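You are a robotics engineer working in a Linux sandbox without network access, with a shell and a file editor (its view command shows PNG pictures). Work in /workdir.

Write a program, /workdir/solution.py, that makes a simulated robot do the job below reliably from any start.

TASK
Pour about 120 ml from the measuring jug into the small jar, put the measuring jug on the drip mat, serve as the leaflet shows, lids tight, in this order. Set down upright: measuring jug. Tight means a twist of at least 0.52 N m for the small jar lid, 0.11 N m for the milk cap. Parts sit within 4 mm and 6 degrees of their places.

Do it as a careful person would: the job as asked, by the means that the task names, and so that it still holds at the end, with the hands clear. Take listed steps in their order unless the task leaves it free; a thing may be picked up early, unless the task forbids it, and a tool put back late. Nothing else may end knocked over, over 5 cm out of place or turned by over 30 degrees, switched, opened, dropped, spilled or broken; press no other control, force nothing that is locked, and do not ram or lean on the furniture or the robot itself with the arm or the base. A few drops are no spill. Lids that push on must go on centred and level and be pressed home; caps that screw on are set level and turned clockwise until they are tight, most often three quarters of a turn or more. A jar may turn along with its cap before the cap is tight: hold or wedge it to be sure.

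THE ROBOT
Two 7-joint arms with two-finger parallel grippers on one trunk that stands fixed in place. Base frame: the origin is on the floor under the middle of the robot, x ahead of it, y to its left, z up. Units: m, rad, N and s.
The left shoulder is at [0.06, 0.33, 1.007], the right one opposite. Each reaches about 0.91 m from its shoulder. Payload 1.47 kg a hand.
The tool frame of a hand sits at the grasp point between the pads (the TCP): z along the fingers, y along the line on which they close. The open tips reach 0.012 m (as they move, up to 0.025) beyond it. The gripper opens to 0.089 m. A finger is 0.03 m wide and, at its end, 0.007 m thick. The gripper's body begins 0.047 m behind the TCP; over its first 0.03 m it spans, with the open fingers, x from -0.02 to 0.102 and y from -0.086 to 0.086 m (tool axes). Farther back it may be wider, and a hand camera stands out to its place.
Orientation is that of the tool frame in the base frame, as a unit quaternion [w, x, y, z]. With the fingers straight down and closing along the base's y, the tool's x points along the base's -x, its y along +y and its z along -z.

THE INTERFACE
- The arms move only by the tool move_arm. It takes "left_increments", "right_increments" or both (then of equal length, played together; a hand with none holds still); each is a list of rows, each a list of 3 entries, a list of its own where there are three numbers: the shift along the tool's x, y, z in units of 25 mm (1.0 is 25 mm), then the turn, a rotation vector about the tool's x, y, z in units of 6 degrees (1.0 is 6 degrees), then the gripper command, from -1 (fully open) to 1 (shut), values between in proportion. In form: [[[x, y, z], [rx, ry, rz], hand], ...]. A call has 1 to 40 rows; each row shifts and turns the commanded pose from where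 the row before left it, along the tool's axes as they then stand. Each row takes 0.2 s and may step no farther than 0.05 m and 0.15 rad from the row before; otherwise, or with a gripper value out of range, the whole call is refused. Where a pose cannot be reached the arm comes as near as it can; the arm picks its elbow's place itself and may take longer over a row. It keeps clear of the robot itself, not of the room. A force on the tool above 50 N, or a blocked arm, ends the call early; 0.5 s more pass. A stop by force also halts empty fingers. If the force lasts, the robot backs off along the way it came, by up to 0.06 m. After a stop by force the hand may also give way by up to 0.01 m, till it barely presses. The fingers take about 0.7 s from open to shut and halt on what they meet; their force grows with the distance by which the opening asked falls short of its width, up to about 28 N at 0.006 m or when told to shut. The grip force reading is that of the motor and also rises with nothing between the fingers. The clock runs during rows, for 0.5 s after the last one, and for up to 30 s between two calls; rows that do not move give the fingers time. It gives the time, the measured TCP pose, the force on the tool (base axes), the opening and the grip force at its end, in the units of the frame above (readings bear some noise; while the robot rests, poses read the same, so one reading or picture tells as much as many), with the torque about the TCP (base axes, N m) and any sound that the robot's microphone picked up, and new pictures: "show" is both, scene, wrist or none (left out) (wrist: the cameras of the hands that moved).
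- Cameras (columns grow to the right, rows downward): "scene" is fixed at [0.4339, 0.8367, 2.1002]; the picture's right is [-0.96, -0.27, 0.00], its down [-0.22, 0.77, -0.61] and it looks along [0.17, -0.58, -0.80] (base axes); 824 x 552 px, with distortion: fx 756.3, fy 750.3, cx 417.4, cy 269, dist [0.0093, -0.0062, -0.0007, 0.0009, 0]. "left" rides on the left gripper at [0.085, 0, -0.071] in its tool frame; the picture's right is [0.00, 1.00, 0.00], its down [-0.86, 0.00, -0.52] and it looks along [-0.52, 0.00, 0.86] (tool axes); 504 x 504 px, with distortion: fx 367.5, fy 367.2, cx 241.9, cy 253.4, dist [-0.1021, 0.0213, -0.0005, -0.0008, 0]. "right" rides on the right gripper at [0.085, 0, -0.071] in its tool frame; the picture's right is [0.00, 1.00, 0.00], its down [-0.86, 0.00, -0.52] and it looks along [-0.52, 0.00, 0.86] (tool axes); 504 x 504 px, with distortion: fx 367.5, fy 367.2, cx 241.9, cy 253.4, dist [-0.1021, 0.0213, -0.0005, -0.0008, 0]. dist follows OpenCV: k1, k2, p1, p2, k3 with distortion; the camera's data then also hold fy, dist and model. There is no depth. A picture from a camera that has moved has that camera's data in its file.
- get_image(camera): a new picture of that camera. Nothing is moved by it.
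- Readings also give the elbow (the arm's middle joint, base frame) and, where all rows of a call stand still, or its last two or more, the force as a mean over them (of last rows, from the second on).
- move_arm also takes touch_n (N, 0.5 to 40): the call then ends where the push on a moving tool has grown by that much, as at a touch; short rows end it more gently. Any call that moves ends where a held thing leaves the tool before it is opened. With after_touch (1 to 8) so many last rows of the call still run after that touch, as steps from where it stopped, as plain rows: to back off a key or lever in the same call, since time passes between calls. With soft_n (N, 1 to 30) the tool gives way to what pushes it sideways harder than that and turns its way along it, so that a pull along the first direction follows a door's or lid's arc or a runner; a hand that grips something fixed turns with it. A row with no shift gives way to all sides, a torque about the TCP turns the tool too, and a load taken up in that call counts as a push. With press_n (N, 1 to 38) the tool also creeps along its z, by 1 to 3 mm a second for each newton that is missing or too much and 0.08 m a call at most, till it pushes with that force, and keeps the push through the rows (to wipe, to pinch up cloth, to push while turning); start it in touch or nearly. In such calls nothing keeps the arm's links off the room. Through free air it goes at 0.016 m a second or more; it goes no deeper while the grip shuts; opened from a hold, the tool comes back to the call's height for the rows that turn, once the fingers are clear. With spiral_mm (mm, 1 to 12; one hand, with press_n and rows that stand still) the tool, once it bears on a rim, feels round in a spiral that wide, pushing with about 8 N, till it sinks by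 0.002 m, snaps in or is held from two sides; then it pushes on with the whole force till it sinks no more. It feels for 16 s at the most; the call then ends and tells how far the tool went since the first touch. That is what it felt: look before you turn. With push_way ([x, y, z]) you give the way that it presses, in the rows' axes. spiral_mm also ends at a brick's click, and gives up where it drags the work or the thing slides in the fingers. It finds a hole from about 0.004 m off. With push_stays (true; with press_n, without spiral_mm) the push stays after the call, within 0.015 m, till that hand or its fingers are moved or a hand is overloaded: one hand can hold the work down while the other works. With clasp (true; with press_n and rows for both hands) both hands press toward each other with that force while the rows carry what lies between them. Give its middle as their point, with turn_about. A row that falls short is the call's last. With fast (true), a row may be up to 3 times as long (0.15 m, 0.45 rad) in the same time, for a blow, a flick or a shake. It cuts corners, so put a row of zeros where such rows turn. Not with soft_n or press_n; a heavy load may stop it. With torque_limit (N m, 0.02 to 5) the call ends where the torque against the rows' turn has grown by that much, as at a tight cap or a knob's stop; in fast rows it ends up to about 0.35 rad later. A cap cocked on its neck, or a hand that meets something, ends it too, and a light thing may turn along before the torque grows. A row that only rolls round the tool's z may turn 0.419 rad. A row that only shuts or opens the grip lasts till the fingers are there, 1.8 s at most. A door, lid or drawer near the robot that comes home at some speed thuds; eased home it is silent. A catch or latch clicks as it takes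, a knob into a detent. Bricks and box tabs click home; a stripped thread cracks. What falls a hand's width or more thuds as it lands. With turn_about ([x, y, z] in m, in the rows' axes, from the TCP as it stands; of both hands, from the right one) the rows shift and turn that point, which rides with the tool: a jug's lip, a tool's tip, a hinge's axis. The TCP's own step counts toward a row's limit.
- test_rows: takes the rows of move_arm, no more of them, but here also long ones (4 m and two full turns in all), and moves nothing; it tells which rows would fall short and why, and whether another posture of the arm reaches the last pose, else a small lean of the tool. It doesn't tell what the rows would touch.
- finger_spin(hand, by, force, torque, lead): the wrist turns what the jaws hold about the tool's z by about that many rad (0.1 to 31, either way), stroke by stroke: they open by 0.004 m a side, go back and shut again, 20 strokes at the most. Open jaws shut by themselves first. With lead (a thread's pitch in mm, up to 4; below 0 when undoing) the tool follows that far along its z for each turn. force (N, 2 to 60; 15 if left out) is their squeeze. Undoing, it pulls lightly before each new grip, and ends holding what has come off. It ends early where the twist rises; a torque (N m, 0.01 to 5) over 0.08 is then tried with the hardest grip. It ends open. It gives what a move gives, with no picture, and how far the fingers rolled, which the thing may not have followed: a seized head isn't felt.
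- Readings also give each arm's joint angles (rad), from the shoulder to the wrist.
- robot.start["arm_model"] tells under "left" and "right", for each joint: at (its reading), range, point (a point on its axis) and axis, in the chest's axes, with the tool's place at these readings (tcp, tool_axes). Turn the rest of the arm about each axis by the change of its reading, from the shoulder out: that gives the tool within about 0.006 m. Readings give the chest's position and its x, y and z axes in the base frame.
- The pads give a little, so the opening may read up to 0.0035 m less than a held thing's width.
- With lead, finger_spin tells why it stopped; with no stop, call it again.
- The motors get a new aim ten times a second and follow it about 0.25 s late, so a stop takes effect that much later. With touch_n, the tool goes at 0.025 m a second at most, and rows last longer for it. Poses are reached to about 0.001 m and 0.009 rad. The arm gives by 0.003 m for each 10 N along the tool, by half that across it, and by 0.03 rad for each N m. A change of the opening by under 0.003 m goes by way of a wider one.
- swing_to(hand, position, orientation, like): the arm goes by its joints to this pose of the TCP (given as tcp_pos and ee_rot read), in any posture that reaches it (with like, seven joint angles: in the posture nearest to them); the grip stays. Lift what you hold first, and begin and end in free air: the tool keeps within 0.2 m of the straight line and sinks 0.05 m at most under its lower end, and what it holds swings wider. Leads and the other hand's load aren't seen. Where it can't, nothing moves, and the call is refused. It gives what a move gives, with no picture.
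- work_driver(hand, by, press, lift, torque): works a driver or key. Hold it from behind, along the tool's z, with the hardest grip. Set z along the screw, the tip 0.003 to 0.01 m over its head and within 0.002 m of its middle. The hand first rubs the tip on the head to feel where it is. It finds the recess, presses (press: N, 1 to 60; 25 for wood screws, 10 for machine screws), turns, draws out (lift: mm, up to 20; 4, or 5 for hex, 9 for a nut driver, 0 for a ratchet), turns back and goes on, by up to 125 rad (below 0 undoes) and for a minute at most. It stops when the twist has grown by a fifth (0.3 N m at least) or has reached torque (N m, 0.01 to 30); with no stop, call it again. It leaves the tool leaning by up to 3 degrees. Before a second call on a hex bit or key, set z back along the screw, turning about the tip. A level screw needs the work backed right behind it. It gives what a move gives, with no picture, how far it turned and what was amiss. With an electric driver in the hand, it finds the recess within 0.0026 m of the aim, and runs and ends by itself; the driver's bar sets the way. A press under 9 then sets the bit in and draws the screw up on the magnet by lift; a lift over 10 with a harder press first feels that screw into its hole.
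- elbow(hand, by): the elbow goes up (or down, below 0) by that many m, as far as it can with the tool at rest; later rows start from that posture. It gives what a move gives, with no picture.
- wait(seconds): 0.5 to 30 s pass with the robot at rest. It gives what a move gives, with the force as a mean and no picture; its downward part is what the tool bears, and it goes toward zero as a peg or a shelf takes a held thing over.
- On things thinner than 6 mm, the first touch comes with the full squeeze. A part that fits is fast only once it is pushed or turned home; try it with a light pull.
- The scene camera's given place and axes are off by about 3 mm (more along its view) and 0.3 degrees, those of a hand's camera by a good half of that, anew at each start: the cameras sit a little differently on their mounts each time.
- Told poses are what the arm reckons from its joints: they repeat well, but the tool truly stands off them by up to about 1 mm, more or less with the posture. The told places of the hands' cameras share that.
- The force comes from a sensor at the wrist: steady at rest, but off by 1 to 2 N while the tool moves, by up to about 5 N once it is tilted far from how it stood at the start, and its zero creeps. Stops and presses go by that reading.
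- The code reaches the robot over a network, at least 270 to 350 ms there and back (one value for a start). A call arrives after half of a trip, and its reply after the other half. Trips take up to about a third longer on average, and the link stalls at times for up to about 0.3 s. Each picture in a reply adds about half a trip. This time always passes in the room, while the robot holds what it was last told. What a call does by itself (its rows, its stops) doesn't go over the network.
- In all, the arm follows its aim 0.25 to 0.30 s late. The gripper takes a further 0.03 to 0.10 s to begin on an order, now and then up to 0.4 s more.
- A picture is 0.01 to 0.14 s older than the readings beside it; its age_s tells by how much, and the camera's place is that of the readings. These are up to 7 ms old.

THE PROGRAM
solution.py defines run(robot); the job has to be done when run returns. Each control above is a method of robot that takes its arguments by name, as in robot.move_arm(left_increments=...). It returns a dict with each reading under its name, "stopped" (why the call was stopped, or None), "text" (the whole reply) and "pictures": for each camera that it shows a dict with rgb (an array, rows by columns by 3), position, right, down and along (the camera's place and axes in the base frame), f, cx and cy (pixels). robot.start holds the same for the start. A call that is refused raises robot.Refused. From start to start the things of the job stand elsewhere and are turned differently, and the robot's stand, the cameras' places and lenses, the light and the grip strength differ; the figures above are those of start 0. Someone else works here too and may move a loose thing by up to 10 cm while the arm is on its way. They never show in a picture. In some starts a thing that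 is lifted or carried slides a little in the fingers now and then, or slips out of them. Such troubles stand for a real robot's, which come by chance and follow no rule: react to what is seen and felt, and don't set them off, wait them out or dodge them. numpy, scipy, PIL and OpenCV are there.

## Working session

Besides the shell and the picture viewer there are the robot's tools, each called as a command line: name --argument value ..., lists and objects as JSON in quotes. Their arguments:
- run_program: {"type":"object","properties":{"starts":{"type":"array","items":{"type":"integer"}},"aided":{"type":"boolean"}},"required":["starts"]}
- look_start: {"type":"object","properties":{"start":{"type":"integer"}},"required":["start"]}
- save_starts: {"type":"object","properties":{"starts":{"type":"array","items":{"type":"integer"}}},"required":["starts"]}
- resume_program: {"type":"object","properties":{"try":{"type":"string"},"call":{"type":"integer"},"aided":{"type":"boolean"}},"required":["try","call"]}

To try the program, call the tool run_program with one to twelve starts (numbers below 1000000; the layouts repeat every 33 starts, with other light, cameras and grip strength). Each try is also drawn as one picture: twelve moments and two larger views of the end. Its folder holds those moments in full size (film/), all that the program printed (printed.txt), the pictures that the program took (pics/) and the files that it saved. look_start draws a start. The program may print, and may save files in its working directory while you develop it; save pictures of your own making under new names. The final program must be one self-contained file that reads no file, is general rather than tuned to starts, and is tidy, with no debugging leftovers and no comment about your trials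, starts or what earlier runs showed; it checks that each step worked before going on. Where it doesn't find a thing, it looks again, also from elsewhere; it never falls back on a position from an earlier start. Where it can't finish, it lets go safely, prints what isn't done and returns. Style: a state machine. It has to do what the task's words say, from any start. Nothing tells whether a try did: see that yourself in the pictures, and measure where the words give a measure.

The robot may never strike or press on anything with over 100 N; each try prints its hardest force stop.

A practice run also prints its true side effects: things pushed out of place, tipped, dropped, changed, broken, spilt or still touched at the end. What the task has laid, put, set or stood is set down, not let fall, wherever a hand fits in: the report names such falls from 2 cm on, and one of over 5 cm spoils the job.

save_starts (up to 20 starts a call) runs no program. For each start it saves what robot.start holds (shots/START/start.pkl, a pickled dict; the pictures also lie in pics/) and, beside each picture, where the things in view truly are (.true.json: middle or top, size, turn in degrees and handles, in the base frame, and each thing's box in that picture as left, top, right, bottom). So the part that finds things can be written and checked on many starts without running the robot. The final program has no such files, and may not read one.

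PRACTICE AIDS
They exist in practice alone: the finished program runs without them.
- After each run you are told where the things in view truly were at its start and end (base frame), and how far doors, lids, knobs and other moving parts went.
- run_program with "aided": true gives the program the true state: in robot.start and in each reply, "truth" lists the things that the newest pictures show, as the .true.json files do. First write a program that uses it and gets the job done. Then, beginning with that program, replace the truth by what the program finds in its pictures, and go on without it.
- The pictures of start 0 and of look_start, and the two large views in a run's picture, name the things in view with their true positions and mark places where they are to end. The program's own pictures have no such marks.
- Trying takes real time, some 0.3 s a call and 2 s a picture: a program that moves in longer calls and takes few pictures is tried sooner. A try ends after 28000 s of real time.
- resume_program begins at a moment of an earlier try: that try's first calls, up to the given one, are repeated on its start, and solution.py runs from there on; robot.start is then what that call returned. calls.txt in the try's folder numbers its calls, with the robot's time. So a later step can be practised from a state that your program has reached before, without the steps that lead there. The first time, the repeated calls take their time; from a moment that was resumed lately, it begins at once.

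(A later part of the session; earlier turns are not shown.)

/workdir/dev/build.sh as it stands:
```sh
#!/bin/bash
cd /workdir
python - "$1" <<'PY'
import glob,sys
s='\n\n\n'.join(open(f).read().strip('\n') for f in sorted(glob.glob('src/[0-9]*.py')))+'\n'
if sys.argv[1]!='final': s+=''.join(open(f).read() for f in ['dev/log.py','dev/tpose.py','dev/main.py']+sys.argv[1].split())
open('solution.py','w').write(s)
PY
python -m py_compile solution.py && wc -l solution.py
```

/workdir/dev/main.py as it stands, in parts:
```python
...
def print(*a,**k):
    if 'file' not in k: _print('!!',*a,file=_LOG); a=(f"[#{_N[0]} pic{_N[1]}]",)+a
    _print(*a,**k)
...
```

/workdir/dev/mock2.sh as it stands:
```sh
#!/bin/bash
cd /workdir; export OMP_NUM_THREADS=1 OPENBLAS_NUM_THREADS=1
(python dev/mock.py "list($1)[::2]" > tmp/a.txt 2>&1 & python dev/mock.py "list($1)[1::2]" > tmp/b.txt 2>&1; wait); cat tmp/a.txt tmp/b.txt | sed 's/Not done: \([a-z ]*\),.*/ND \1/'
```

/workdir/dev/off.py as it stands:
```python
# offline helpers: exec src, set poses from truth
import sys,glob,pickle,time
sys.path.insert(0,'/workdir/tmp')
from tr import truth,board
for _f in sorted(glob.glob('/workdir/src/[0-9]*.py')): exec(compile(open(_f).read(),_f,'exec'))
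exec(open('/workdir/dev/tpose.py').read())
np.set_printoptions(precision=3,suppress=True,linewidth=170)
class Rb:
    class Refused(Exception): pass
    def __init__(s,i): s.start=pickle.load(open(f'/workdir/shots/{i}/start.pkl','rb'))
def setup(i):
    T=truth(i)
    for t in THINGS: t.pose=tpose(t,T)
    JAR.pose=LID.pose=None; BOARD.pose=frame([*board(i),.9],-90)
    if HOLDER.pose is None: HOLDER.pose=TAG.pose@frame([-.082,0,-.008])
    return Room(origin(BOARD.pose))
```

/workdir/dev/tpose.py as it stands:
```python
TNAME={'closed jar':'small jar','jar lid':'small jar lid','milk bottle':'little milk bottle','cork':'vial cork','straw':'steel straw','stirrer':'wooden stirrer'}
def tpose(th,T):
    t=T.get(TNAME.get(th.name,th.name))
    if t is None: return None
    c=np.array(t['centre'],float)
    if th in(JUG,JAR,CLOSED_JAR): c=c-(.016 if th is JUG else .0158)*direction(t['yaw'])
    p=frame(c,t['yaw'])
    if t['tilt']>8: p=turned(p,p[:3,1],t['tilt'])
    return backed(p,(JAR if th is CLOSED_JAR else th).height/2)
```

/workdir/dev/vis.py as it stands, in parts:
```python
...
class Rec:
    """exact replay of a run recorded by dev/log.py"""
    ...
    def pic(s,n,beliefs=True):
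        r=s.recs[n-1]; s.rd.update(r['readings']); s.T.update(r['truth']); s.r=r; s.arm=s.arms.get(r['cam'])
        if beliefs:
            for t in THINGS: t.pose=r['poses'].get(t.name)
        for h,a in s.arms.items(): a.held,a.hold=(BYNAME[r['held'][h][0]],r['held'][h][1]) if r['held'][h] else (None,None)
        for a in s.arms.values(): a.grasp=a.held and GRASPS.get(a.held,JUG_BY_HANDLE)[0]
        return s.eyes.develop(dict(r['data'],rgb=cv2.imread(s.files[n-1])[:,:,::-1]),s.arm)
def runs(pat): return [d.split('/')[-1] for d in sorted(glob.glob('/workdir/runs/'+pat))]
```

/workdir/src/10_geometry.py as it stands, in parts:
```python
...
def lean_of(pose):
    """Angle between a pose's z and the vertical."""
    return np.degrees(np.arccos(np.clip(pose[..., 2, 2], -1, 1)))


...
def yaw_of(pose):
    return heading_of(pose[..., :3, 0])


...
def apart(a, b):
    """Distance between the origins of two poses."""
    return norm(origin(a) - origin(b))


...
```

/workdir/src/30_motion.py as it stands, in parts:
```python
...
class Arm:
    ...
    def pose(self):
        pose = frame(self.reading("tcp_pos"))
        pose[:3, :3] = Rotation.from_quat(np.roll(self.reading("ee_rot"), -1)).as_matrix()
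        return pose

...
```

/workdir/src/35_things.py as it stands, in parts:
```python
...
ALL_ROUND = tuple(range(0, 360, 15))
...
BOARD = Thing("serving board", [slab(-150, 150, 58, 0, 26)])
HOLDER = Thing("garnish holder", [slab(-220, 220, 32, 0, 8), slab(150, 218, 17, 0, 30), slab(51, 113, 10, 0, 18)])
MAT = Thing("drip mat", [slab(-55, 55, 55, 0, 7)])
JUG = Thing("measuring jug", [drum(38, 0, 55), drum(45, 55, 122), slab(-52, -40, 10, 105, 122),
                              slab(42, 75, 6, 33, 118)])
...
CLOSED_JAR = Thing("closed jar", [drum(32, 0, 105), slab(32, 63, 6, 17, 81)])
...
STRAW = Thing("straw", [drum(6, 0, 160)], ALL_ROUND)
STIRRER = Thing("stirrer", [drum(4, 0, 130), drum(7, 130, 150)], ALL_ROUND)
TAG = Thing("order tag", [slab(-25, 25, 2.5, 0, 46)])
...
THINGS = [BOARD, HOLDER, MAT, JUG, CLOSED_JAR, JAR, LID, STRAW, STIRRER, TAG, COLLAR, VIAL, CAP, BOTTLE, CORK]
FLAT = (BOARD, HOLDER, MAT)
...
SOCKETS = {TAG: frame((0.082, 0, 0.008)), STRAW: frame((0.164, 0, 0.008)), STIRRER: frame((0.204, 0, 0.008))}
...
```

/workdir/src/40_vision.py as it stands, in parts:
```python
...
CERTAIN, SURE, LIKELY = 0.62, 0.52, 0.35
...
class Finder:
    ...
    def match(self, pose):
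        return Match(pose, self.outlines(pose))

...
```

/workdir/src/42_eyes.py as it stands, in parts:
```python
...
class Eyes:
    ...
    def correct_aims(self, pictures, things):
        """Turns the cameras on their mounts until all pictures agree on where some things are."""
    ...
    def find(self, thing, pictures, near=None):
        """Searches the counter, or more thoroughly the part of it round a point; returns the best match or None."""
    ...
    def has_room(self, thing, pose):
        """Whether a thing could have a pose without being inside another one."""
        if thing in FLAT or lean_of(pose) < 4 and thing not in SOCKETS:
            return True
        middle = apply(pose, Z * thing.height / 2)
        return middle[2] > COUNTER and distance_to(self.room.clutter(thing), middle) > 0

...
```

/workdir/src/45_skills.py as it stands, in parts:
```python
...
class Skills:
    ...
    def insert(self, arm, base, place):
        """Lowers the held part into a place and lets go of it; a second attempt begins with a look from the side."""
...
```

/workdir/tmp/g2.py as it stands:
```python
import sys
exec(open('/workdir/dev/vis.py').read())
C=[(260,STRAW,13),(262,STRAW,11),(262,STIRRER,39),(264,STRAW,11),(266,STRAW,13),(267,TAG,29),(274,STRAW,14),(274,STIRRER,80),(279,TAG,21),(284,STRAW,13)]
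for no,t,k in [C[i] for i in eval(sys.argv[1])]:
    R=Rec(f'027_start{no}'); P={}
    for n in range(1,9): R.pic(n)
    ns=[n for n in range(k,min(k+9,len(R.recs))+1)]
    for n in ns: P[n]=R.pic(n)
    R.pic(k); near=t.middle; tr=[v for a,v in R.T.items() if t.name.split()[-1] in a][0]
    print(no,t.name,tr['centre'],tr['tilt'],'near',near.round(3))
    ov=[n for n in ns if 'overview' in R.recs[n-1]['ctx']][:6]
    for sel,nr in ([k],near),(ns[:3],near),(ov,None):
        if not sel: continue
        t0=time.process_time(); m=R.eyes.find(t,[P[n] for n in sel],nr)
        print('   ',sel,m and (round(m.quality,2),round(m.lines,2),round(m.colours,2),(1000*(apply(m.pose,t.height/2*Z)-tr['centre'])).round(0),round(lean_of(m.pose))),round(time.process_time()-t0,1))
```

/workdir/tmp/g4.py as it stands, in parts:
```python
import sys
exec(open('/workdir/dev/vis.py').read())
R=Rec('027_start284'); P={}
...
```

```bash
cd /workdir && python - <<'EOF'
import sys; sys.path.insert(0,'/workdir/dev'); from ed import Ed
e=Ed(42)
e('''                    if not propped or 10 < lean_of(match.pose) % 90 < 82:
''','''                    if self.has_room(thing, match.pose) and (not propped or 10 < lean_of(match.pose) % 90 < 82):
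''')
e('''        best = max((match for match in matches if match.quality > LIKELY and self.has_room(thing, match.pose)),
                   key=lambda match: match.evidence, default=None)
''','''        best = max((match for match in matches if match.quality > LIKELY), key=lambda fit: fit.evidence, default=None)
''')
EOF
(python tmp/g2.py "[0,1,9]" > tmp/a.txt 2>&1 &  python tmp/g2.py "[6,8]" > tmp/b.txt 2>&1; wait); cat tmp/a.txt tmp/b.txt | sed 's/np.float64//g; s/array//g'
```

```text
260 straw [0.627, -0.084, 1.006] 0 near [ 0.663 -0.088  0.98 ]
    [13] ((0.57), (0.59), (0.52), ([-1.,  0., -0.]), 0) 10.3
    [13, 14, 15] ((0.65), (0.68), (0.59), ([-0., -0., -0.]), 0) 4.9
    [16, 17, 18, 19, 20, 21] ((0.5), (0.47), (0.58), ([-135.,  107., -100.]), 90) 8.1
262 straw [0.696, 0.176, 0.932] 90 near [0.663 0.118 0.98 ]
    [11] ((0.49), (0.49), (0.48), ([-141.,  -30.,  -18.]), 90) 9.9
    [11, 12, 13] ((0.51), (0.56), (0.4), ([ 1., -0., -0.]), 90) 27.6
    [14, 15, 16, 17, 18, 19] ((0.47), (0.39), (0.67), ([-114., -375.,  -26.]), 90) 8.4
284 straw [0.558, 0.073, 0.932] 90 near [0.552 0.062 0.98 ]
    [13] ((0.57), (0.66), (0.37), ([-13.,   4.,   0.]), 90) 9.7
    [13, 14, 15] ((0.49), (0.43), (0.64), ([-87.,  83., -26.]), 90) 22.3
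    [16, 17, 18, 19, 20, 21] None 8.4
274 straw [0.578, 0.064, 1.006] 0 near [0.614 0.061 0.98 ]
    [14] ((0.56), (0.63), (0.38), ([ 0., -2., -0.]), 0) 8.9
    [14, 15, 16] ((0.6), (0.71), (0.35), ([ 0., -0.,  0.]), 0) 24.3
    [17, 18, 19, 20, 21, 22] ((0.36), (0.29), (0.53), ([182., -61., -26.]), 0) 7.4
279 order tag [0.538, 0.078, 0.923] 0 near [0.556 0.085 0.923]
    [21] ((0.6), (0.51), (0.8), ([-5., 13.,  8.]), 0) 9.5
    [21, 22, 23] ((0.62), (0.59), (0.7), ([-0.,  1., -0.]), 0) 1.8
    [24, 25, 26, 27, 28, 29] ((0.53), (0.6), (0.37), ([-1.,  1., -0.]), 0) 23.1
```

```bash
cd /workdir && python - <<'EOF'
import sys; sys.path.insert(0,'/workdir/dev'); from ed import Ed
e=Ed(42)
e("(ALL_ROUND[:12] if thing is TAG else (0,))]","(range(-180, 0, 15) if thing is TAG else (0,))]")
EOF
cat runs/01[4-9]*/printed.txt runs/02[0-6]*/printed.txt | sed -E 's/^\[[^]]*\] //; s/[0-9.]+ (mm|N m)/N/' | grep -v "served\|DEV\|^ \|Trace" | cut -c1-110 | sort | uniq -c | sort -rn | head -50
```

```text
     18 seat_jar: the small jar is in doubt: it was not found
     14 tighten_lid: the closed jar is in doubt: the fingers shut to N
     12 seat_bottle: the left arm found no way to put the milk bottle down
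     10 seat_tag: no hand can get at the order tag
      9 stage_jar: the closed jar is in doubt: it was not found
      8 lean 180.0 200
      7 exp: the left hand was stopped: stopped in row 1 (left hand): the held thing left the tool; the commanded pose
      6 seat_straw: the straw is in doubt: it seems to be elsewhere
      5 fit_cap: the milk cap did not go into its place
      4 pour: the measuring jug is in doubt: it was not found
      4 fit_cork: the cork is in doubt: the fingers shut to N
      4 Not done: small jar, jar lid, milk bottle, milk cap, syrup vial, cork, straw, stirrer, order tag
      3 seat_bottle: the milk bottle is in doubt: it is not seen in its place
      3 pour: the small jar is in doubt: it is not seen in its place
      3 pour: the right arm found no way to watch the jar
      3 pour: the measuring jug has swung in the fingers
      3 Not done: pouring, jug on the mat, small jar, jar lid, milk bottle, milk cap, syrup vial, cork, straw, stirrer
      2 take_jug: the measuring jug has swung in the fingers
      2 stage_jar: the right hand was stopped: stopped in row 5 (right hand): the held thing left the tool; the comman
      2 stage_jar: the right arm was stopped on its way: stopped (right hand): the held thing left the tool; the comma
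      2 seat_tag: the order tag did not go into its place
      2 seat_jar: the left hand was stopped: stopped in row 5 (left hand): the held thing left the tool; the commanded
      2 seat_bottle: the left arm found no way back
      2 pour: the left arm found no way to the jar
      2 open_jar: the closed jar is in doubt: its lid does not come off
      2 fit_cap: the milk cap took only N
      2 fit_cap: no hand can get at the milk cap
      2 Not done: milk bottle, milk cap, syrup vial, cork, straw, stirrer, order tag
      2 
      1 tighten_lid: the left arm found no way to the jar lid
      1 start [104.0, -102.0] [-0.1  -0.07 -0.03]
      1 standing down: the left arm found no way to put the milk bottle down
      1 stage_jug: the measuring jug has swung in the fingers
      1 seat_vial: the left arm was stopped on its way: stopped (left hand): the held thing left the tool; the command
      1 seat_tag: the order tag has swung in the fingers
      1 seat_straw: the straw slipped out of the fingers
      1 seat_jar: the left arm was stopped on its way: stopped (left hand): the held thing left the tool; the commande
      1 put_jug_on_mat: the drip mat is in doubt: it is not seen in its place
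      1 pour: the measuring jug slipped out of the fingers
      1 hold []
      1 fit_cork: the right hand was stopped: stopped in row 9 (right hand): the held thing left the tool; the command
      1 fit_cork: the left hand was stopped: stopped in row 5 (left hand): the held thing left the tool; the commanded
      1 fit_cork: the cork is in doubt: it was not found
      1 fit_cork: the cork is in doubt: it has moved
      1 fit_cork: the cork has swung in the fingers
      1 fit_cap: the milk cap is in doubt: the fingers shut to N
      1 fit_cap: the milk cap is in doubt: it has moved
      1 fit_cap: the left arm was stopped on its way: stopped (left hand): the held thing left the tool; the commanded
      1 b-69 rel343 z0.987
      1 Not done: syrup vial, cork, straw, stirrer, order tag
```

```bash
cd /workdir && cat dev/moved.py; grep -l "straw slipped\|seat_vial: the left arm was\|seems to be elsewhere" runs/0[12]*/printed.txt | grep -v 027; python dev/moved.py $(ls -d runs/022* runs/026* runs/018* | sed 's/runs.//' | tr '\n' ',' | sed 's/,$//') 2>&1 | cut -c1-200 | head -40
```

```text
# when did things truly move? usage: moved.py run [name filter]
import sys,glob,pickle,numpy as np
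for run in sys.argv[1].split(','):
    last={}; print(run)
    for f in sorted(glob.glob(f'/workdir/runs/{run}/rec/[0-9]*.pkl')):
        r=pickle.load(open(f,'rb'))
        for n,t in r['truth'].items():
            if n in last and (np.linalg.norm(np.subtract(t['centre'],last[n][0]['centre']))>.003): print('  pic',last[n][1],'->',f[-7:-4],n,last[n][0]['centre'],t['centre'],'yaw',t.get('yaw'),'tilt',t.get('tilt'))
            if 'centre' in t: last[n]=(t,f[-7:-4])
runs/012_start4/printed.txt
runs/013_start33/printed.txt
runs/013_start71/printed.txt
runs/013_start88/printed.txt
runs/014_start135/printed.txt
runs/014_start146/printed.txt
runs/018_start152/printed.txt
runs/018_start154/printed.txt
runs/018_start160/printed.txt
runs/018_start173/printed.txt
runs/018_start189/printed.txt
018_start137
  pic 014 -> 015 small jar [0.417, -0.288, 0.951] [0.372, 0.012, 0.999] yaw -91.0 tilt 0
  pic 014 -> 015 small jar lid [0.408, -0.276, 0.998] [0.373, 0.027, 1.046] yaw -91.0 tilt 0
  pic 015 -> 016 small jar [0.372, 0.012, 0.999] [0.372, 0.012, 0.951] yaw -92.0 tilt 0
  pic 015 -> 016 small jar lid [0.373, 0.027, 1.046] [0.373, 0.028, 0.998] yaw -92.0 tilt 0
  pic 017 -> 018 small jar [0.372, 0.012, 0.951] [0.377, 0.012, 0.951] yaw -76.0 tilt 0
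  pic 020 -> 021 small jar lid [0.374, 0.027, 0.998] [0.374, 0.027, 1.058] yaw 172.0 tilt 1
  pic 021 -> 022 small jar lid [0.374, 0.027, 1.058] [0.372, 0.228, 0.956] yaw 112.0 tilt 1
  pic 022 -> 023 small jar lid [0.372, 0.228, 0.956] [0.373, 0.228, 0.907] yaw 112.0 tilt 0
  pic 024 -> 025 measuring jug [0.804, 0.215, 0.961] [0.804, 0.216, 1.006] yaw 135.0 tilt 1
  pic 025 -> 026 measuring jug [0.804, 0.216, 1.006] [0.268, 0.06, 1.042] yaw 170.0 tilt 4
  pic 027 -> 028 measuring jug [0.268, 0.06, 1.042] [0.27, 0.055, 1.045] yaw 166.0 tilt 40
  pic 028 -> 029 measuring jug [0.27, 0.055, 1.045] [0.28, 0.055, 1.048] yaw 172.0 tilt 60
  pic 029 -> 030 measuring jug [0.28, 0.055, 1.048] [0.284, 0.055, 1.052] yaw 173.0 tilt 63
  pic 030 -> 031 measuring jug [0.284, 0.055, 1.052] [0.287, 0.054, 1.057] yaw 176.0 tilt 68
  pic 031 -> 032 measuring jug [0.287, 0.054, 1.057] [0.29, 0.053, 1.06] yaw 178.0 tilt 71
  pic 032 -> 033 measuring jug [0.29, 0.053, 1.06] [0.293, 0.053, 1.065] yaw -178.0 tilt 76
  pic 033 -> 034 measuring jug [0.293, 0.053, 1.065] [0.296, 0.051, 1.068] yaw -176.0 tilt 79
  pic 034 -> 035 measuring jug [0.296, 0.051, 1.068] [0.298, 0.051, 1.071] yaw -171.0 tilt 81
  pic 037 -> 038 measuring jug [0.299, 0.051, 1.072] [0.792, 0.06, 1.005] yaw 160.0 tilt 3
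  pic 038 -> 039 measuring jug [0.792, 0.06, 1.005] [0.79, 0.054, 0.965] yaw 154.0 tilt 0
  pic 040 -> 041 small jar [0.379, 0.011, 0.951] [0.615, 0.236, 1.011] yaw 90.0 tilt 1
  pic 041 -> 042 small jar [0.615, 0.236, 1.011] [0.615, 0.235, 0.983] yaw 89.0 tilt 0
  pic 042 -> 043 small jar [0.615, 0.235, 0.983] [0.615, 0.234, 0.965] yaw 89.0 tilt 0
  pic 044 -> 045 small jar lid [0.373, 0.228, 0.907] [0.615, 0.218, 1.059] yaw 143.0 tilt 0
  pic 045 -> 046 small jar lid [0.615, 0.218, 1.059] [0.615, 0.218, 1.031] yaw 142.0 tilt 0
  pic 046 -> 047 small jar lid [0.615, 0.218, 1.031] [0.616, 0.219, 1.015] yaw 142.0 tilt 0
  pic 048 -> 049 small jar lid [0.616, 0.219, 1.015] [0.614, 0.22, 1.013] yaw -56.0 tilt 0
  pic 051 -> 052 small jar [0.616, 0.235, 0.965] [0.599, 0.221, 0.965] yaw 177.0 tilt 0
  pic 057 -> 058 small jar [0.599, 0.22, 0.965] [0.615, 0.236, 0.965] yaw 89.0 tilt 0
  pic 061 -> 062 little milk bottle [0.379, 0.126, 0.937] [0.631, 0.124, 0.995] yaw 147.0 tilt 1
  pic 062 -> 063 little milk bottle [0.631, 0.124, 0.995] [0.631, 0.125, 0.971] yaw 147.0 tilt 0
  pic 063 -> 064 little milk bottle [0.631, 0.125, 0.971] [0.631, 0.124, 0.949] yaw 147.0 tilt 0
  pic 065 -> 066 milk cap [0.556, 0.395, 0.907] [0.63, 0.123, 1.03] yaw -4.0 tilt 0
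  pic 066 -> 067 milk cap [0.63, 0.123, 1.03] [0.63, 0.123, 1.001] yaw -4.0 tilt 1
  pic 067 -> 068 milk cap [0.63, 0.123, 1.001] [0.63, 0.124, 0.987] yaw -4.0 tilt 0
  pic 069 -> 070 milk cap [0.63, 0.124, 0.987] [0.632, 0.125, 0.982] yaw 142.0 tilt 0
  pic 071 -> 072 syrup vial [0.528, 0.206, 0.931] [0.634, 0.065, 0.99] yaw -89.0 tilt 0
  pic 072 -> 073 syrup vial [0.634, 0.065, 0.99] [0.635, 0.064, 0.965] yaw -90.0 tilt 0
  pic 073 -> 074 syrup vial [0.635, 0.064, 0.965] [0.636, 0.064, 0.943] yaw -90.0 tilt 0
```

```bash
cd /workdir && grep -H "straw slipped\|seat_vial: the left arm was\|seems to be elsewhere\|tag has swung\|tag did not" runs/01[4-9]*/printed.txt runs/02[0-6]*/printed.txt | cut -c6-150; for r in runs/022* runs/026*; do echo "$r: $(sed -E 's/^\[[^]]*\] //' $r/printed.txt | cut -c1-70 | uniq | head -4 | tr '\n' '|')"; done | cut -c6-260
```

```text
014_start135/printed.txt:[#663 pic115] seat_straw: the straw is in doubt: it seems to be elsewhere
014_start146/printed.txt:[#497 pic84] seat_straw: the straw is in doubt: it seems to be elsewhere
018_start152/printed.txt:[#496 pic84] seat_straw: the straw slipped out of the fingers
018_start152/printed.txt:[#511 pic87] seat_straw: the straw is in doubt: it seems to be elsewhere
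018_start154/printed.txt:[#410 pic69] seat_vial: the left arm was stopped on its way: stopped (left hand): the held thing left the tool; the comm
018_start160/printed.txt:[#547 pic92] seat_straw: the straw is in doubt: it seems to be elsewhere
018_start173/printed.txt:[#471 pic78] seat_straw: the straw is in doubt: it seems to be elsewhere
018_start181/printed.txt:[#591 pic91] seat_tag: the order tag did not go into its place
018_start189/printed.txt:[#465 pic81] seat_straw: the straw is in doubt: it seems to be elsewhere
022_start212/printed.txt:[#641 pic98] seat_tag: the order tag did not go into its place
022_start212/printed.txt:[#652 pic101] seat_tag: the order tag has swung in the fingers
022_start198: take_jug: the measuring jug has swung in the fingers|seat_tag: no hand can get at the order tag|Not done: order tag|
022_start201: fit_cork: the cork is in doubt: the fingers shut to 0 mm|The order is served.|
022_start206: stage_jar: the right arm was stopped on its way: stopped (right hand):|stage_jar: the closed jar is in doubt: it was not found|Not done: pouring, jug on the mat, small jar, jar lid, milk bottle, mi|
022_start210: stage_jar: the right hand was stopped: stopped in row 5 (right hand): |The order is served.|
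022_start212: stage_jar: the right hand was stopped: stopped in row 5 (right hand): |pour: the measuring jug has swung in the fingers|seat_tag: the order tag did not go into its place|seat_tag: the order tag has swung in the fingers|
022_start215: The order is served.|
022_start219: fit_cork: the cork is in doubt: the fingers shut to 0 mm|The order is served.|
022_start222: fit_cap: the milk cap took only 0.12 N m|The order is served.|
022_start224: The order is served.|
022_start226: The order is served.|
022_start227: seat_bottle: the milk bottle is in doubt: it is not seen in its place|The order is served.|
022_start230: The order is served.|
026_start231: The order is served.|
026_start232: The order is served.|
026_start233: The order is served.|
026_start235: The order is served.|
026_start236: The order is served.|
026_start237: The order is served.|
026_start238: The order is served.|
026_start242: fit_cork: the cork is in doubt: the fingers shut to 0 mm|The order is served.|
026_start250: pour: the small jar is in doubt: it is not seen in its place|seat_jar: the left arm was stopped on its way: stopped (left hand): th|seat_jar: the small jar is in doubt: it was not found|Not done: small jar, jar lid, milk bottle, milk cap, sy
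026_start253: The order is served.|
026_start254: The order is served.|
026_start258: fit_cap: the left arm was stopped on its way: stopped (left hand): the|fit_cap: no hand can get at the milk cap|The order is served.|
```

```bash
cd /workdir && cat > tmp/g5.py <<'EOF'
import sys
exec(open('/workdir/dev/vis.py').read())
for run in runs(sys.argv[1]):
    R=Rec(run); ns=[n for n in range(1,12) if 'survey' in R.recs[n-1]['ctx'] or 'overview' in R.recs[n-1]['ctx']]
    P=[R.pic(n) for n in ns if R.recs[n-1]['cam']!='scene' and 'locate' not in R.recs[n-1]['ctx']]
    out=[]
    for t in THINGS: t.pose=None
    for t in BOARD,HOLDER,MAT,JUG,CLOSED_JAR,STRAW,STIRRER,TAG:
        t0=time.process_time(); m=R.eyes.find(t,P); t.pose=m and m.pose
        if t is MAT: R.eyes.correct_aims(P,FLAT)
        if t in SOCKETS: out.append(m and f"{t.name} q{m.quality:.2f} off {1000*apart(m.pose,HOLDER.pose@SOCKETS[t]):.1f} yaw {yaw_of(m.pose):.0f} {time.process_time()-t0:.0f}s")
    print(run,len(P),*out,sep=' | ',flush=True)
EOF
(python tmp/g5.py "022*" > tmp/a.txt 2>&1 &  python tmp/g5.py "026*" > tmp/b.txt 2>&1; wait); cat tmp/a.txt tmp/b.txt | cut -c1-170
```

```text
022_start198 | 8 | straw q0.74 off 1.4 yaw -88 1s | stirrer q0.74 off 1.0 yaw -91 2s | order tag q0.68 off 1.1 yaw -89 1s
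022_start201 | 8 | straw q0.72 off 0.2 yaw -91 1s | stirrer q0.74 off 0.7 yaw -90 2s | order tag q0.67 off 1.2 yaw -89 1s
022_start206 | 8 | straw q0.66 off 0.6 yaw -90 2s | stirrer q0.70 off 0.5 yaw -91 2s | order tag q0.70 off 0.6 yaw -90 1s
022_start210 | 8 | straw q0.74 off 0.2 yaw -93 2s | stirrer q0.78 off 0.3 yaw -91 2s | order tag q0.70 off 0.8 yaw -92 2s
022_start212 | 8 | straw q0.69 off 0.7 yaw -90 2s | stirrer q0.72 off 0.7 yaw -91 2s | order tag q0.66 off 1.2 yaw -91 1s
022_start215 | 8 | straw q0.70 off 0.5 yaw -92 2s | stirrer q0.75 off 0.8 yaw -89 2s | order tag q0.71 off 1.0 yaw -89 1s
022_start219 | 8 | straw q0.67 off 0.3 yaw -90 2s | stirrer q0.66 off 0.4 yaw -90 2s | order tag q0.68 off 0.8 yaw -89 1s
022_start222 | 8 | straw q0.73 off 0.6 yaw -92 2s | stirrer q0.76 off 0.7 yaw -92 2s | order tag q0.69 off 1.1 yaw -93 1s
022_start224 | 8 | straw q0.66 off 0.8 yaw -94 1s | stirrer q0.72 off 0.5 yaw -88 2s | order tag q0.71 off 1.1 yaw -90 1s
022_start226 | 8 | straw q0.69 off 0.3 yaw -92 2s | stirrer q0.74 off 0.8 yaw -90 2s | order tag q0.69 off 0.9 yaw -89 1s
022_start227 | 8 | straw q0.71 off 0.8 yaw -88 2s | stirrer q0.71 off 0.6 yaw -85 2s | order tag q0.66 off 0.8 yaw -90 1s
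022_start230 | 8 | straw q0.73 off 0.4 yaw -84 2s | stirrer q0.76 off 0.5 yaw -86 2s | order tag q0.69 off 1.0 yaw -89 1s
026_start231 | 8 | straw q0.76 off 0.9 yaw -91 1s | stirrer q0.78 off 1.1 yaw -92 1s | order tag q0.74 off 1.0 yaw -89 1s
026_start232 | 8 | straw q0.70 off 0.5 yaw -92 1s | stirrer q0.72 off 0.7 yaw -91 2s | order tag q0.69 off 0.7 yaw -92 2s
026_start233 | 8 | straw q0.72 off 0.6 yaw -90 2s | stirrer q0.77 off 0.7 yaw -90 2s | order tag q0.72 off 0.9 yaw -90 1s
026_start235 | 8 | straw q0.66 off 0.4 yaw -92 2s | stirrer q0.73 off 0.2 yaw -90 2s | order tag q0.71 off 0.9 yaw -90 2s
026_start236 | 8 | straw q0.69 off 0.4 yaw -89 2s | stirrer q0.73 off 0.4 yaw -89 2s | order tag q0.70 off 0.6 yaw -91 2s
026_start237 | 8 | straw q0.60 off 0.4 yaw -99 10s | stirrer q0.68 off 0.6 yaw -98 2s | order tag q0.64 off 0.4 yaw -100 1s
026_start238 | 8 | straw q0.67 off 0.5 yaw -87 1s | stirrer q0.71 off 0.4 yaw -85 2s | order tag q0.72 off 0.9 yaw -89 1s
026_start242 | 8 | straw q0.75 off 0.9 yaw -87 1s | stirrer q0.77 off 0.2 yaw -83 2s | order tag q0.72 off 0.8 yaw -90 2s
026_start250 | 8 | straw q0.72 off 1.0 yaw -89 2s | stirrer q0.79 off 0.2 yaw -91 2s | order tag q0.75 off 0.8 yaw -88 2s
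026_start253 | 8 | straw q0.70 off 0.6 yaw -91 2s | stirrer q0.76 off 0.9 yaw -90 2s | order tag q0.69 off 0.7 yaw -90 2s
026_start254 | 8 | straw q0.71 off 0.6 yaw -89 2s | stirrer q0.72 off 0.5 yaw -91 2s | order tag q0.70 off 0.3 yaw -91 1s
026_start258 | 8 | straw q0.69 off 1.2 yaw -95 2s | stirrer q0.71 off 1.1 yaw -98 2s | order tag q0.65 off 1.1 yaw -90 2s
```

```bash
cd /workdir && sed -n 40,58p dev/mock.py | cut -c1-160; dev/mock2.sh "range(33)"; grep -c . tmp/a.txt tmp/b.txt; grep '!' tmp/a.txt tmp/b.txt | cut -c1-200 | head
```

```text
Skills.pick=pick
_rt=Arm.route; RT=[]
def rt(s,*a):
    t0=time.process_time(); r=_rt(s,*a); RT.append((a[-1],0 if r is None else len(r),time.process_time()-t0))
    if V and r is None and a[-1]>30:
        hand=s.hand(); print('FAIL',s.name,s.posture,a[0],origin(s.pose),origin(s.model.tool(a[0])),yaw_of(s.pose),yaw_of(s.model.tool(a[0])),a[2])
        floor=np.minimum(s.gaps(np.array([s.posture,a[0]]),hand,a[1]).min(0)-.002,0)
        for q in s.posture,a[0]:
            E,c=s.exits(q,hand,a[1],floor); C,rad=s.outline(E,hand)
            print(' exits',len(E),'room',((distance_to(a[1],C)-rad).min(1)*1000).round(),'arm',((distance_to_balls(*s.other.outline(),C)-rad-BODY_MARGIN).min(1)
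        from collections import Counter; K=Counter(); _sc=Arm.swing_cost
        def sc(s,q0,q1,hand,bl,floor):
            c=_sc(s,q0,q1,hand,bl,floor)
            sh=np.linspace(0,1,30)[:,None]; Q=q0+sh*(q1-q0); C,rad=s.outline(Q,hand); m=.025*np.sqrt(4*sh*(1-sh))
            G=np.array([distance_to(bl,C)-rad-m,distance_to_balls(*s.other.outline(),C)-rad-BODY_MARGIN-m,s.gaps(Q,hand,bl)])-floor; k,t,b=np.unravel_index(G.ar
            K[('ok',round(c)) if np.isfinite(c) else f"{'room arm self'.split()[k]} b{b-len(s.model.balls)} s{t//10} {C[t,b].round(1)}"]+=1; return c
        Arm.swing_cost=sc; r=_rt(s,*a); Arm.swing_cost=_sc; print(' stops',r is not None,K.most_common(8),sum(K.values()))
        raise KeyError
    return r
0 888s cpu29 rt4/62 big0 fail0 jar:r90/2 H4.6 [r70h] jug:l40/4 jar:l75/2 lid:l80/4 [l-120@20] H11.1 [l-120@20] H9.8 [l-70@10h] [l-120@20] bottle:l60/2 cap:l70/5 [l-30@20] vial:r60/2 cork:l60/4 straw:r60/2 stirrer:r60/1 tag:r75/5
2 763s cpu44 rt4/64 big0 fail0 jar:r90/1 H4.2 [l70h] jug:l25/4 jug:r50/3 jar:l90/1 lid:l100/4 [l-200] H7.4 [l-200] H6.3 [l-70h] [l-200] bottle:r75/1 cap:l80/4 [l-120] vial:r75/2 cork:r75/2 straw:r75/1 stirrer:r75/1 tag:r90/4
4 729s cpu29 rt3/60 big0 fail0 jar:r120/2 H4.5 [r70h] jug:r40/5 jar:l90/2 lid:l80/4 [l-200] H6.7 [l-200] H5.5 [l-70h] [l-200] bottle:l75/1 cap:l80/4 [l-120] vial:r75/1 cork:r75/2 straw:r75/1 stirrer:r75/1 tag:r90/4
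6 824s cpu43 rt5/75 big1 fail0 jar:r90/1 H4.2 [l70h] jug:l40/6 jar:l90/2 lid:l100/3 [l-200] H7.5 [l-200] H6.3 [l-70h] [l-200] bottle:l120/6 bottle:l75/1 cap:l65/7 cap:l80/4 [l-120] vial:r120/8 vial:l75/2 cork:l75/2 straw:l75/2 stirrer:l75/1 tag:l90/4
8 859s cpu23 rt3/58 big0 fail0 jar:r90/2 H5.9 [l70h] jug:l40/4 jar:l75/2 lid:l80/4 [l-120@10] H11.1 [l-120@20] H9.9 [l-70@10h] [l-120@20] bottle:l75/2 cap:l80/4 [l-30@10] vial:l75/2 cork:l75/2 straw:l60/2 stirrer:l75/1 tag:l90/4
10 712s cpu29 rt4/59 big1 fail0 jar:r105/1 H4.3 [l70h] jug:l50/3 jar:l90/1 lid:l80/4 [l-200] H7.3 [l-200] H7.1 [l-70h] [l-200] bottle:l75/1 cap:l80/3 [l-120] vial:l90/1 cork:l90/2 straw:l75/1 stirrer:l75/1 tag:l90/4
12 730s cpu28 rt3/60 big0 fail0 jar:r105/1 H5.3 [l70h] jug:l40/5 jar:l90/2 lid:l80/4 [l-200] H6.9 [l-200] H5.8 [l-70h] [l-200] bottle:l75/1 cap:l80/4 [l-120] vial:r75/2 cork:l75/2 straw:r75/1 stirrer:r75/1 tag:r90/3
14 904s cpu34 rt3/64 big0 fail0 jar:r90/2 H5.6 [l70h] jug:l25/6 jar:l75/3 lid:l80/4 [l-120@10] H10.0 [l-120@20] H8.8 [l-70@10h] [l-120@20] bottle:l75/2 cap:l80/4 [l-30@10] vial:l60/8 vial:l75/2 cork:l75/2 straw:l60/2 stirrer:l75/1 tag:l90/4
16 821s cpu32 rt3/64 big0 fail0 jar:r30/3 H4.8 [l70h] jug:r25/5 jug:l50/3 jar:l75/2 lid:l80/4 [l-200] H7.1 [l-200] H5.9 [l-70h] [l-200] bottle:r75/2 cap:l80/4 [r-70@30] vial:r75/1 cork:r75/4 straw:r75/2 stirrer:r75/1 tag:r90/4
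18 782s cpu40 rt3/67 big0 fail0 jar:r90/1 H4.6 [r200] H4.6 [l70h] jug:l40/6 jar:l90/2 lid:l80/4 [l-200] H6.3 [l-200] H5.1 [l-70h] [l-200] bottle:l120/6 bottle:r75/1 cap:r80/4 [l-120] vial:l75/1 cork:l75/2 straw:r75/1 stirrer:r75/1 tag:r90/4
20 752s cpu37 rt4/60 big3 fail0 jar:r90/2 H4.4 [l70h] jug:l25/6 jug:l35/3 jar:l90/2 lid:l80/4 [l-200] H7.3 [l-200] H7.2 [l-70h] [l-200] bottle:l75/1 cap:l100/4 [l-120] vial:l90/1 cork:l90/1 straw:l75/1 stirrer:l75/1 tag:l90/4
22 757s cpu34 rt4/64 big0 fail0 jar:r105/2 H4.4 [l70h] jug:l35/3 jar:l90/1 lid:l100/4 [l-200] H7.3 [l-200] H7.3 [l-70h] [l-200] bottle:l75/2 cap:l80/3 [l-120] vial:l108/7 vial:l90/1 cork:l105/3 straw:l75/1 stirrer:l75/1 tag:l90/4
24 781s cpu32 rt4/65 big0 fail0 jar:r90/1 H6.0 [r70h] jug:l25/4 jug:l50/3 jar:l90/2 lid:l80/4 [l-200] H9.0 [l-200] H- jar:l90/1 H5.2 [l-70h] jar:l90/2 bottle:l105/2 cap:l100/3 [l-120] vial:l75/2 cork:l75/2 straw:l60/2 stirrer:l75/1 tag:l90/4
26 746s cpu28 rt3/63 big0 fail0 jar:r90/1 H4.5 [r70h] jug:r50/2 jar:l90/2 lid:l80/4 [l-200] H6.7 [l-200] H5.5 [l-70h] [l-200] bottle:r75/1 cap:l80/4 [r-120] vial:l75/2 cork:r90/2 straw:r75/1 stirrer:r75/1 tag:r90/4
28 962s cpu38 rt4/72 big0 fail0 jar:r90/1 H5.8 [l70h] jug:r25/5 jug:l50/3 jar:l75/3 lid:l80/4 [l-120@20] H9.6 [l-120@20] H8.5 [l-70@10h] [l-120@20] bottle:l90/4 bottle:l135/7 bottle:l60/2 cap:l80/4 [l-30@20] vial:l75/2 cork:l75/3 straw:l60/2 stirrer:l60/1 tag:l75/4
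30 841s cpu42 rt4/73 big0 fail0 jar:l30/4 H5.4 [r200] H6.0 [l70h] jug:l25/4 jug:r40/3 jar:l90/2 lid:l100/4 [l-200] H7.5 [l-200] H6.3 [l-70h] [l-200] bottle:l90/4 bottle:l120/8 bottle:l90/1 cap:l100/3 [l-120] vial:l75/1 cork:l75/2 straw:l75/2 stirrer:l75/1 tag:l90/4
32 727s cpu26 rt3/58 big0 fail0 jar:r105/1 H5.5 [l70h] jug:l25/5 jar:l90/2 lid:l100/4 [l-200] H7.3 [l-200] H7.1 [l-70h] [l-200] bottle:l75/2 cap:l80/3 [l-120] vial:l90/1 cork:l90/2 straw:l75/1 stirrer:l75/1 tag:l75/5
1 788s cpu39 rt4/68 big0 fail0 jar:r30/3 H4.5 [l70h] jug:l40/4 jar:l90/2 lid:l100/4 [l-200] H6.4 [l-200] H5.2 [l-70h] [l-200] bottle:l75/1 cap:l80/3 [l-120] vial:l90/4 vial:l120/8 vial:l105/2 cork:l90/2 straw:l75/1 stirrer:l75/1 tag:l90/4
3 919s cpu36 rt4/66 big0 fail0 jar:r75/2 H5.6 [l70h] jug:l25/4 jug:l50/2 jar:l75/3 lid:l80/4 [l-120@10] H16.0 [l-120@20] H14.5 [l-30@30h] [l-120@20] bottle:l105/2 cap:l100/4 [l-30@10] vial:l75/8 vial:l60/2 cork:l75/2 straw:l60/2 stirrer:l75/1 tag:l90/4
5 793s cpu45 rt3/69 big0 fail0 jar:r90/1 H6.0 [r200] H5.6 [l70h] jug:l40/4 jar:l90/2 lid:l100/4 [l-200] H6.8 [l-200] H5.7 [l-70h] [l-200] bottle:l75/1 cap:l80/3 [l-120] vial:l75/2 cork:r45/11 cork:l45/7 cork:l90/2 straw:l75/1 stirrer:l75/1 tag:l90/4
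7 717s cpu30 rt3/58 big0 fail0 jar:r90/2 H4.8 [l70h] jug:l40/5 jar:l90/2 lid:l80/4 [l-200] H6.0 [l-200] H4.9 [l-70h] [l-200] bottle:l75/1 cap:l80/4 [l-120] vial:l75/1 cork:l75/2 straw:r75/1 stirrer:r75/1 tag:r90/4
9 777s cpu28 rt3/60 big0 fail0 jar:r90/1 H4.6 [l70h] jug:l35/2 jar:l75/2 lid:l80/4 [l-200] H7.1 [l-200] H5.9 [l-70h] [l-200] bottle:l75/2 cap:l80/4 [r-70@30] vial:l75/2 cork:l75/2 straw:r75/2 stirrer:r75/1 tag:r90/4
11 798s cpu36 rt4/68 big1 fail0 jar:r90/2 H4.6 [r-200] H4.2 [l70h] jug:l35/3 jar:l90/2 lid:l100/4 [l-200] H7.4 [l-200] H6.2 [l-70h] [l-200] bottle:l75/1 cap:l100/3 [l-120] vial:r45/8 vial:l90/1 cork:l90/1 straw:l75/1 stirrer:l75/1 tag:l90/4
13 750s cpu31 rt4/60 big1 fail0 jar:r90/2 H4.2 [l70h] jug:l25/7 jug:r35/3 jar:l90/2 lid:l80/4 [l-200] H7.4 [l-200] H7.4 [l-70h] [l-200] bottle:l75/1 cap:l80/3 [l-120] vial:l90/1 cork:l90/2 straw:l75/1 stirrer:l75/1 tag:l90/4
15 713s cpu27 rt3/60 big0 fail0 jar:r90/1 H4.6 [l70h] jug:r25/8 jar:l90/1 lid:l80/4 [l-200] H7.8 [l-200] H6.5 [l-70h] [l-200] bottle:l75/1 cap:l80/4 [l-120] vial:l90/1 cork:l90/2 straw:l75/1 stirrer:l75/1 tag:l90/4
17 729s cpu25 rt3/58 big0 fail0 jar:r75/2 H4.6 [r70h] jug:l40/6 jar:l90/2 lid:l100/4 [l-200] H8.6 [l-200] H7.4 [l-70h] [l-200] bottle:l90/1 cap:l80/3 [l-120] vial:l75/1 cork:l90/2 straw:l75/1 stirrer:l75/1 tag:l90/4
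19 814s cpu37 rt4/70 big0 fail0 jar:r120/2 H4.1 [l70h] jug:l25/6 jar:l90/2 lid:l80/4 [l-200] H6.6 [l-200] H6.2 [l-70h] [l-200] bottle:l75/1 cap:l117/7 cap:l80/3 [l-120] vial:l90/1 cork:l45/9 cork:l60/9 cork:l90/2 straw:l75/1 stirrer:l75/1 tag:l90/4
21 756s cpu33 rt4/64 big2 fail0 jar:r90/2 H4.6 [l70h] jug:l25/5 jug:r35/2 jar:l90/2 lid:l80/3 [l-200] H8.6 [l-200] H9.3 [l-70h] [l-200] bottle:l75/2 cap:l80/3 [l-120] vial:l75/1 cork:l75/2 straw:l75/1 stirrer:l75/1 tag:l90/4
23 762s cpu28 rt3/58 big0 fail0 jar:r75/2 H4.5 [l70h] jug:l25/5 jug:l35/3 jar:l90/2 lid:l100/4 [l-200] H7.6 [l-200] H6.5 [l-70h] [l-200] bottle:l75/2 cap:l80/3 [l-120] vial:l75/1 cork:l75/2 straw:l75/1 stirrer:l75/1 tag:l90/4
25 730s cpu29 rt3/58 big0 fail0 jar:r90/1 H5.0 [r200] H5.6 [r70h] jug:l35/2 jar:l90/2 lid:l100/4 [l-200] H7.3 [l-200] H7.1 [l-70h] [l-200] bottle:l75/1 cap:l80/3 [l-120] vial:l90/1 cork:l90/1 straw:l75/1 stirrer:l75/1 tag:l90/4
27 796s cpu45 rt4/68 big0 fail0 jar:r90/1 H6.1 [l70h] jug:l25/4 jar:l90/2 lid:l80/3 [l-200] H6.8 [l-200] H5.7 [l-70h] [l-200] bottle:l135/7 bottle:l75/1 cap:l80/4 [l-120] vial:r60/7 vial:r75/2 cork:r75/2 straw:r75/1 stirrer:r75/1 tag:r90/4
29 778s cpu26 rt3/62 big0 fail0 jar:r90/1 H4.5 [r70h] jug:r50/3 jar:l75/2 lid:l70/5 [l-200] H7.1 [l-200] H5.9 [l-70h] [l-200] bottle:r75/2 cap:l80/4 [r-70@30] vial:r75/1 cork:r75/5 straw:r75/2 stirrer:r75/1 tag:r90/4
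31 727s cpu25 rt3/58 big0 fail0 jar:r90/1 H4.3 [l70h] jug:l50/3 jar:l90/2 lid:l100/4 [l-200] H7.4 [l-200] H6.3 [l-70h] [l-200] bottle:l75/2 cap:l80/4 [l-120] vial:l75/1 cork:l75/2 straw:l75/1 stirrer:l75/1 tag:l90/4
tmp/a.txt:17
tmp/b.txt:16
```

```bash
cd /workdir && dev/build.sh final && python dev/lint.py; wc -l solution.py; grep -n "open(\|import \|DEV" solution.py | head -20; cp solution.py tmp/final_028.py
```

```text
2747 solution.py
2747 solution.py
7:import itertools
8:from collections import Counter
10:import cv2
11:import numpy as np
12:from scipy.linalg import block_diag
13:from scipy.sparse.csgraph import dijkstra
14:from scipy.spatial.distance import cdist
15:from scipy.spatial.transform import Rotation
```

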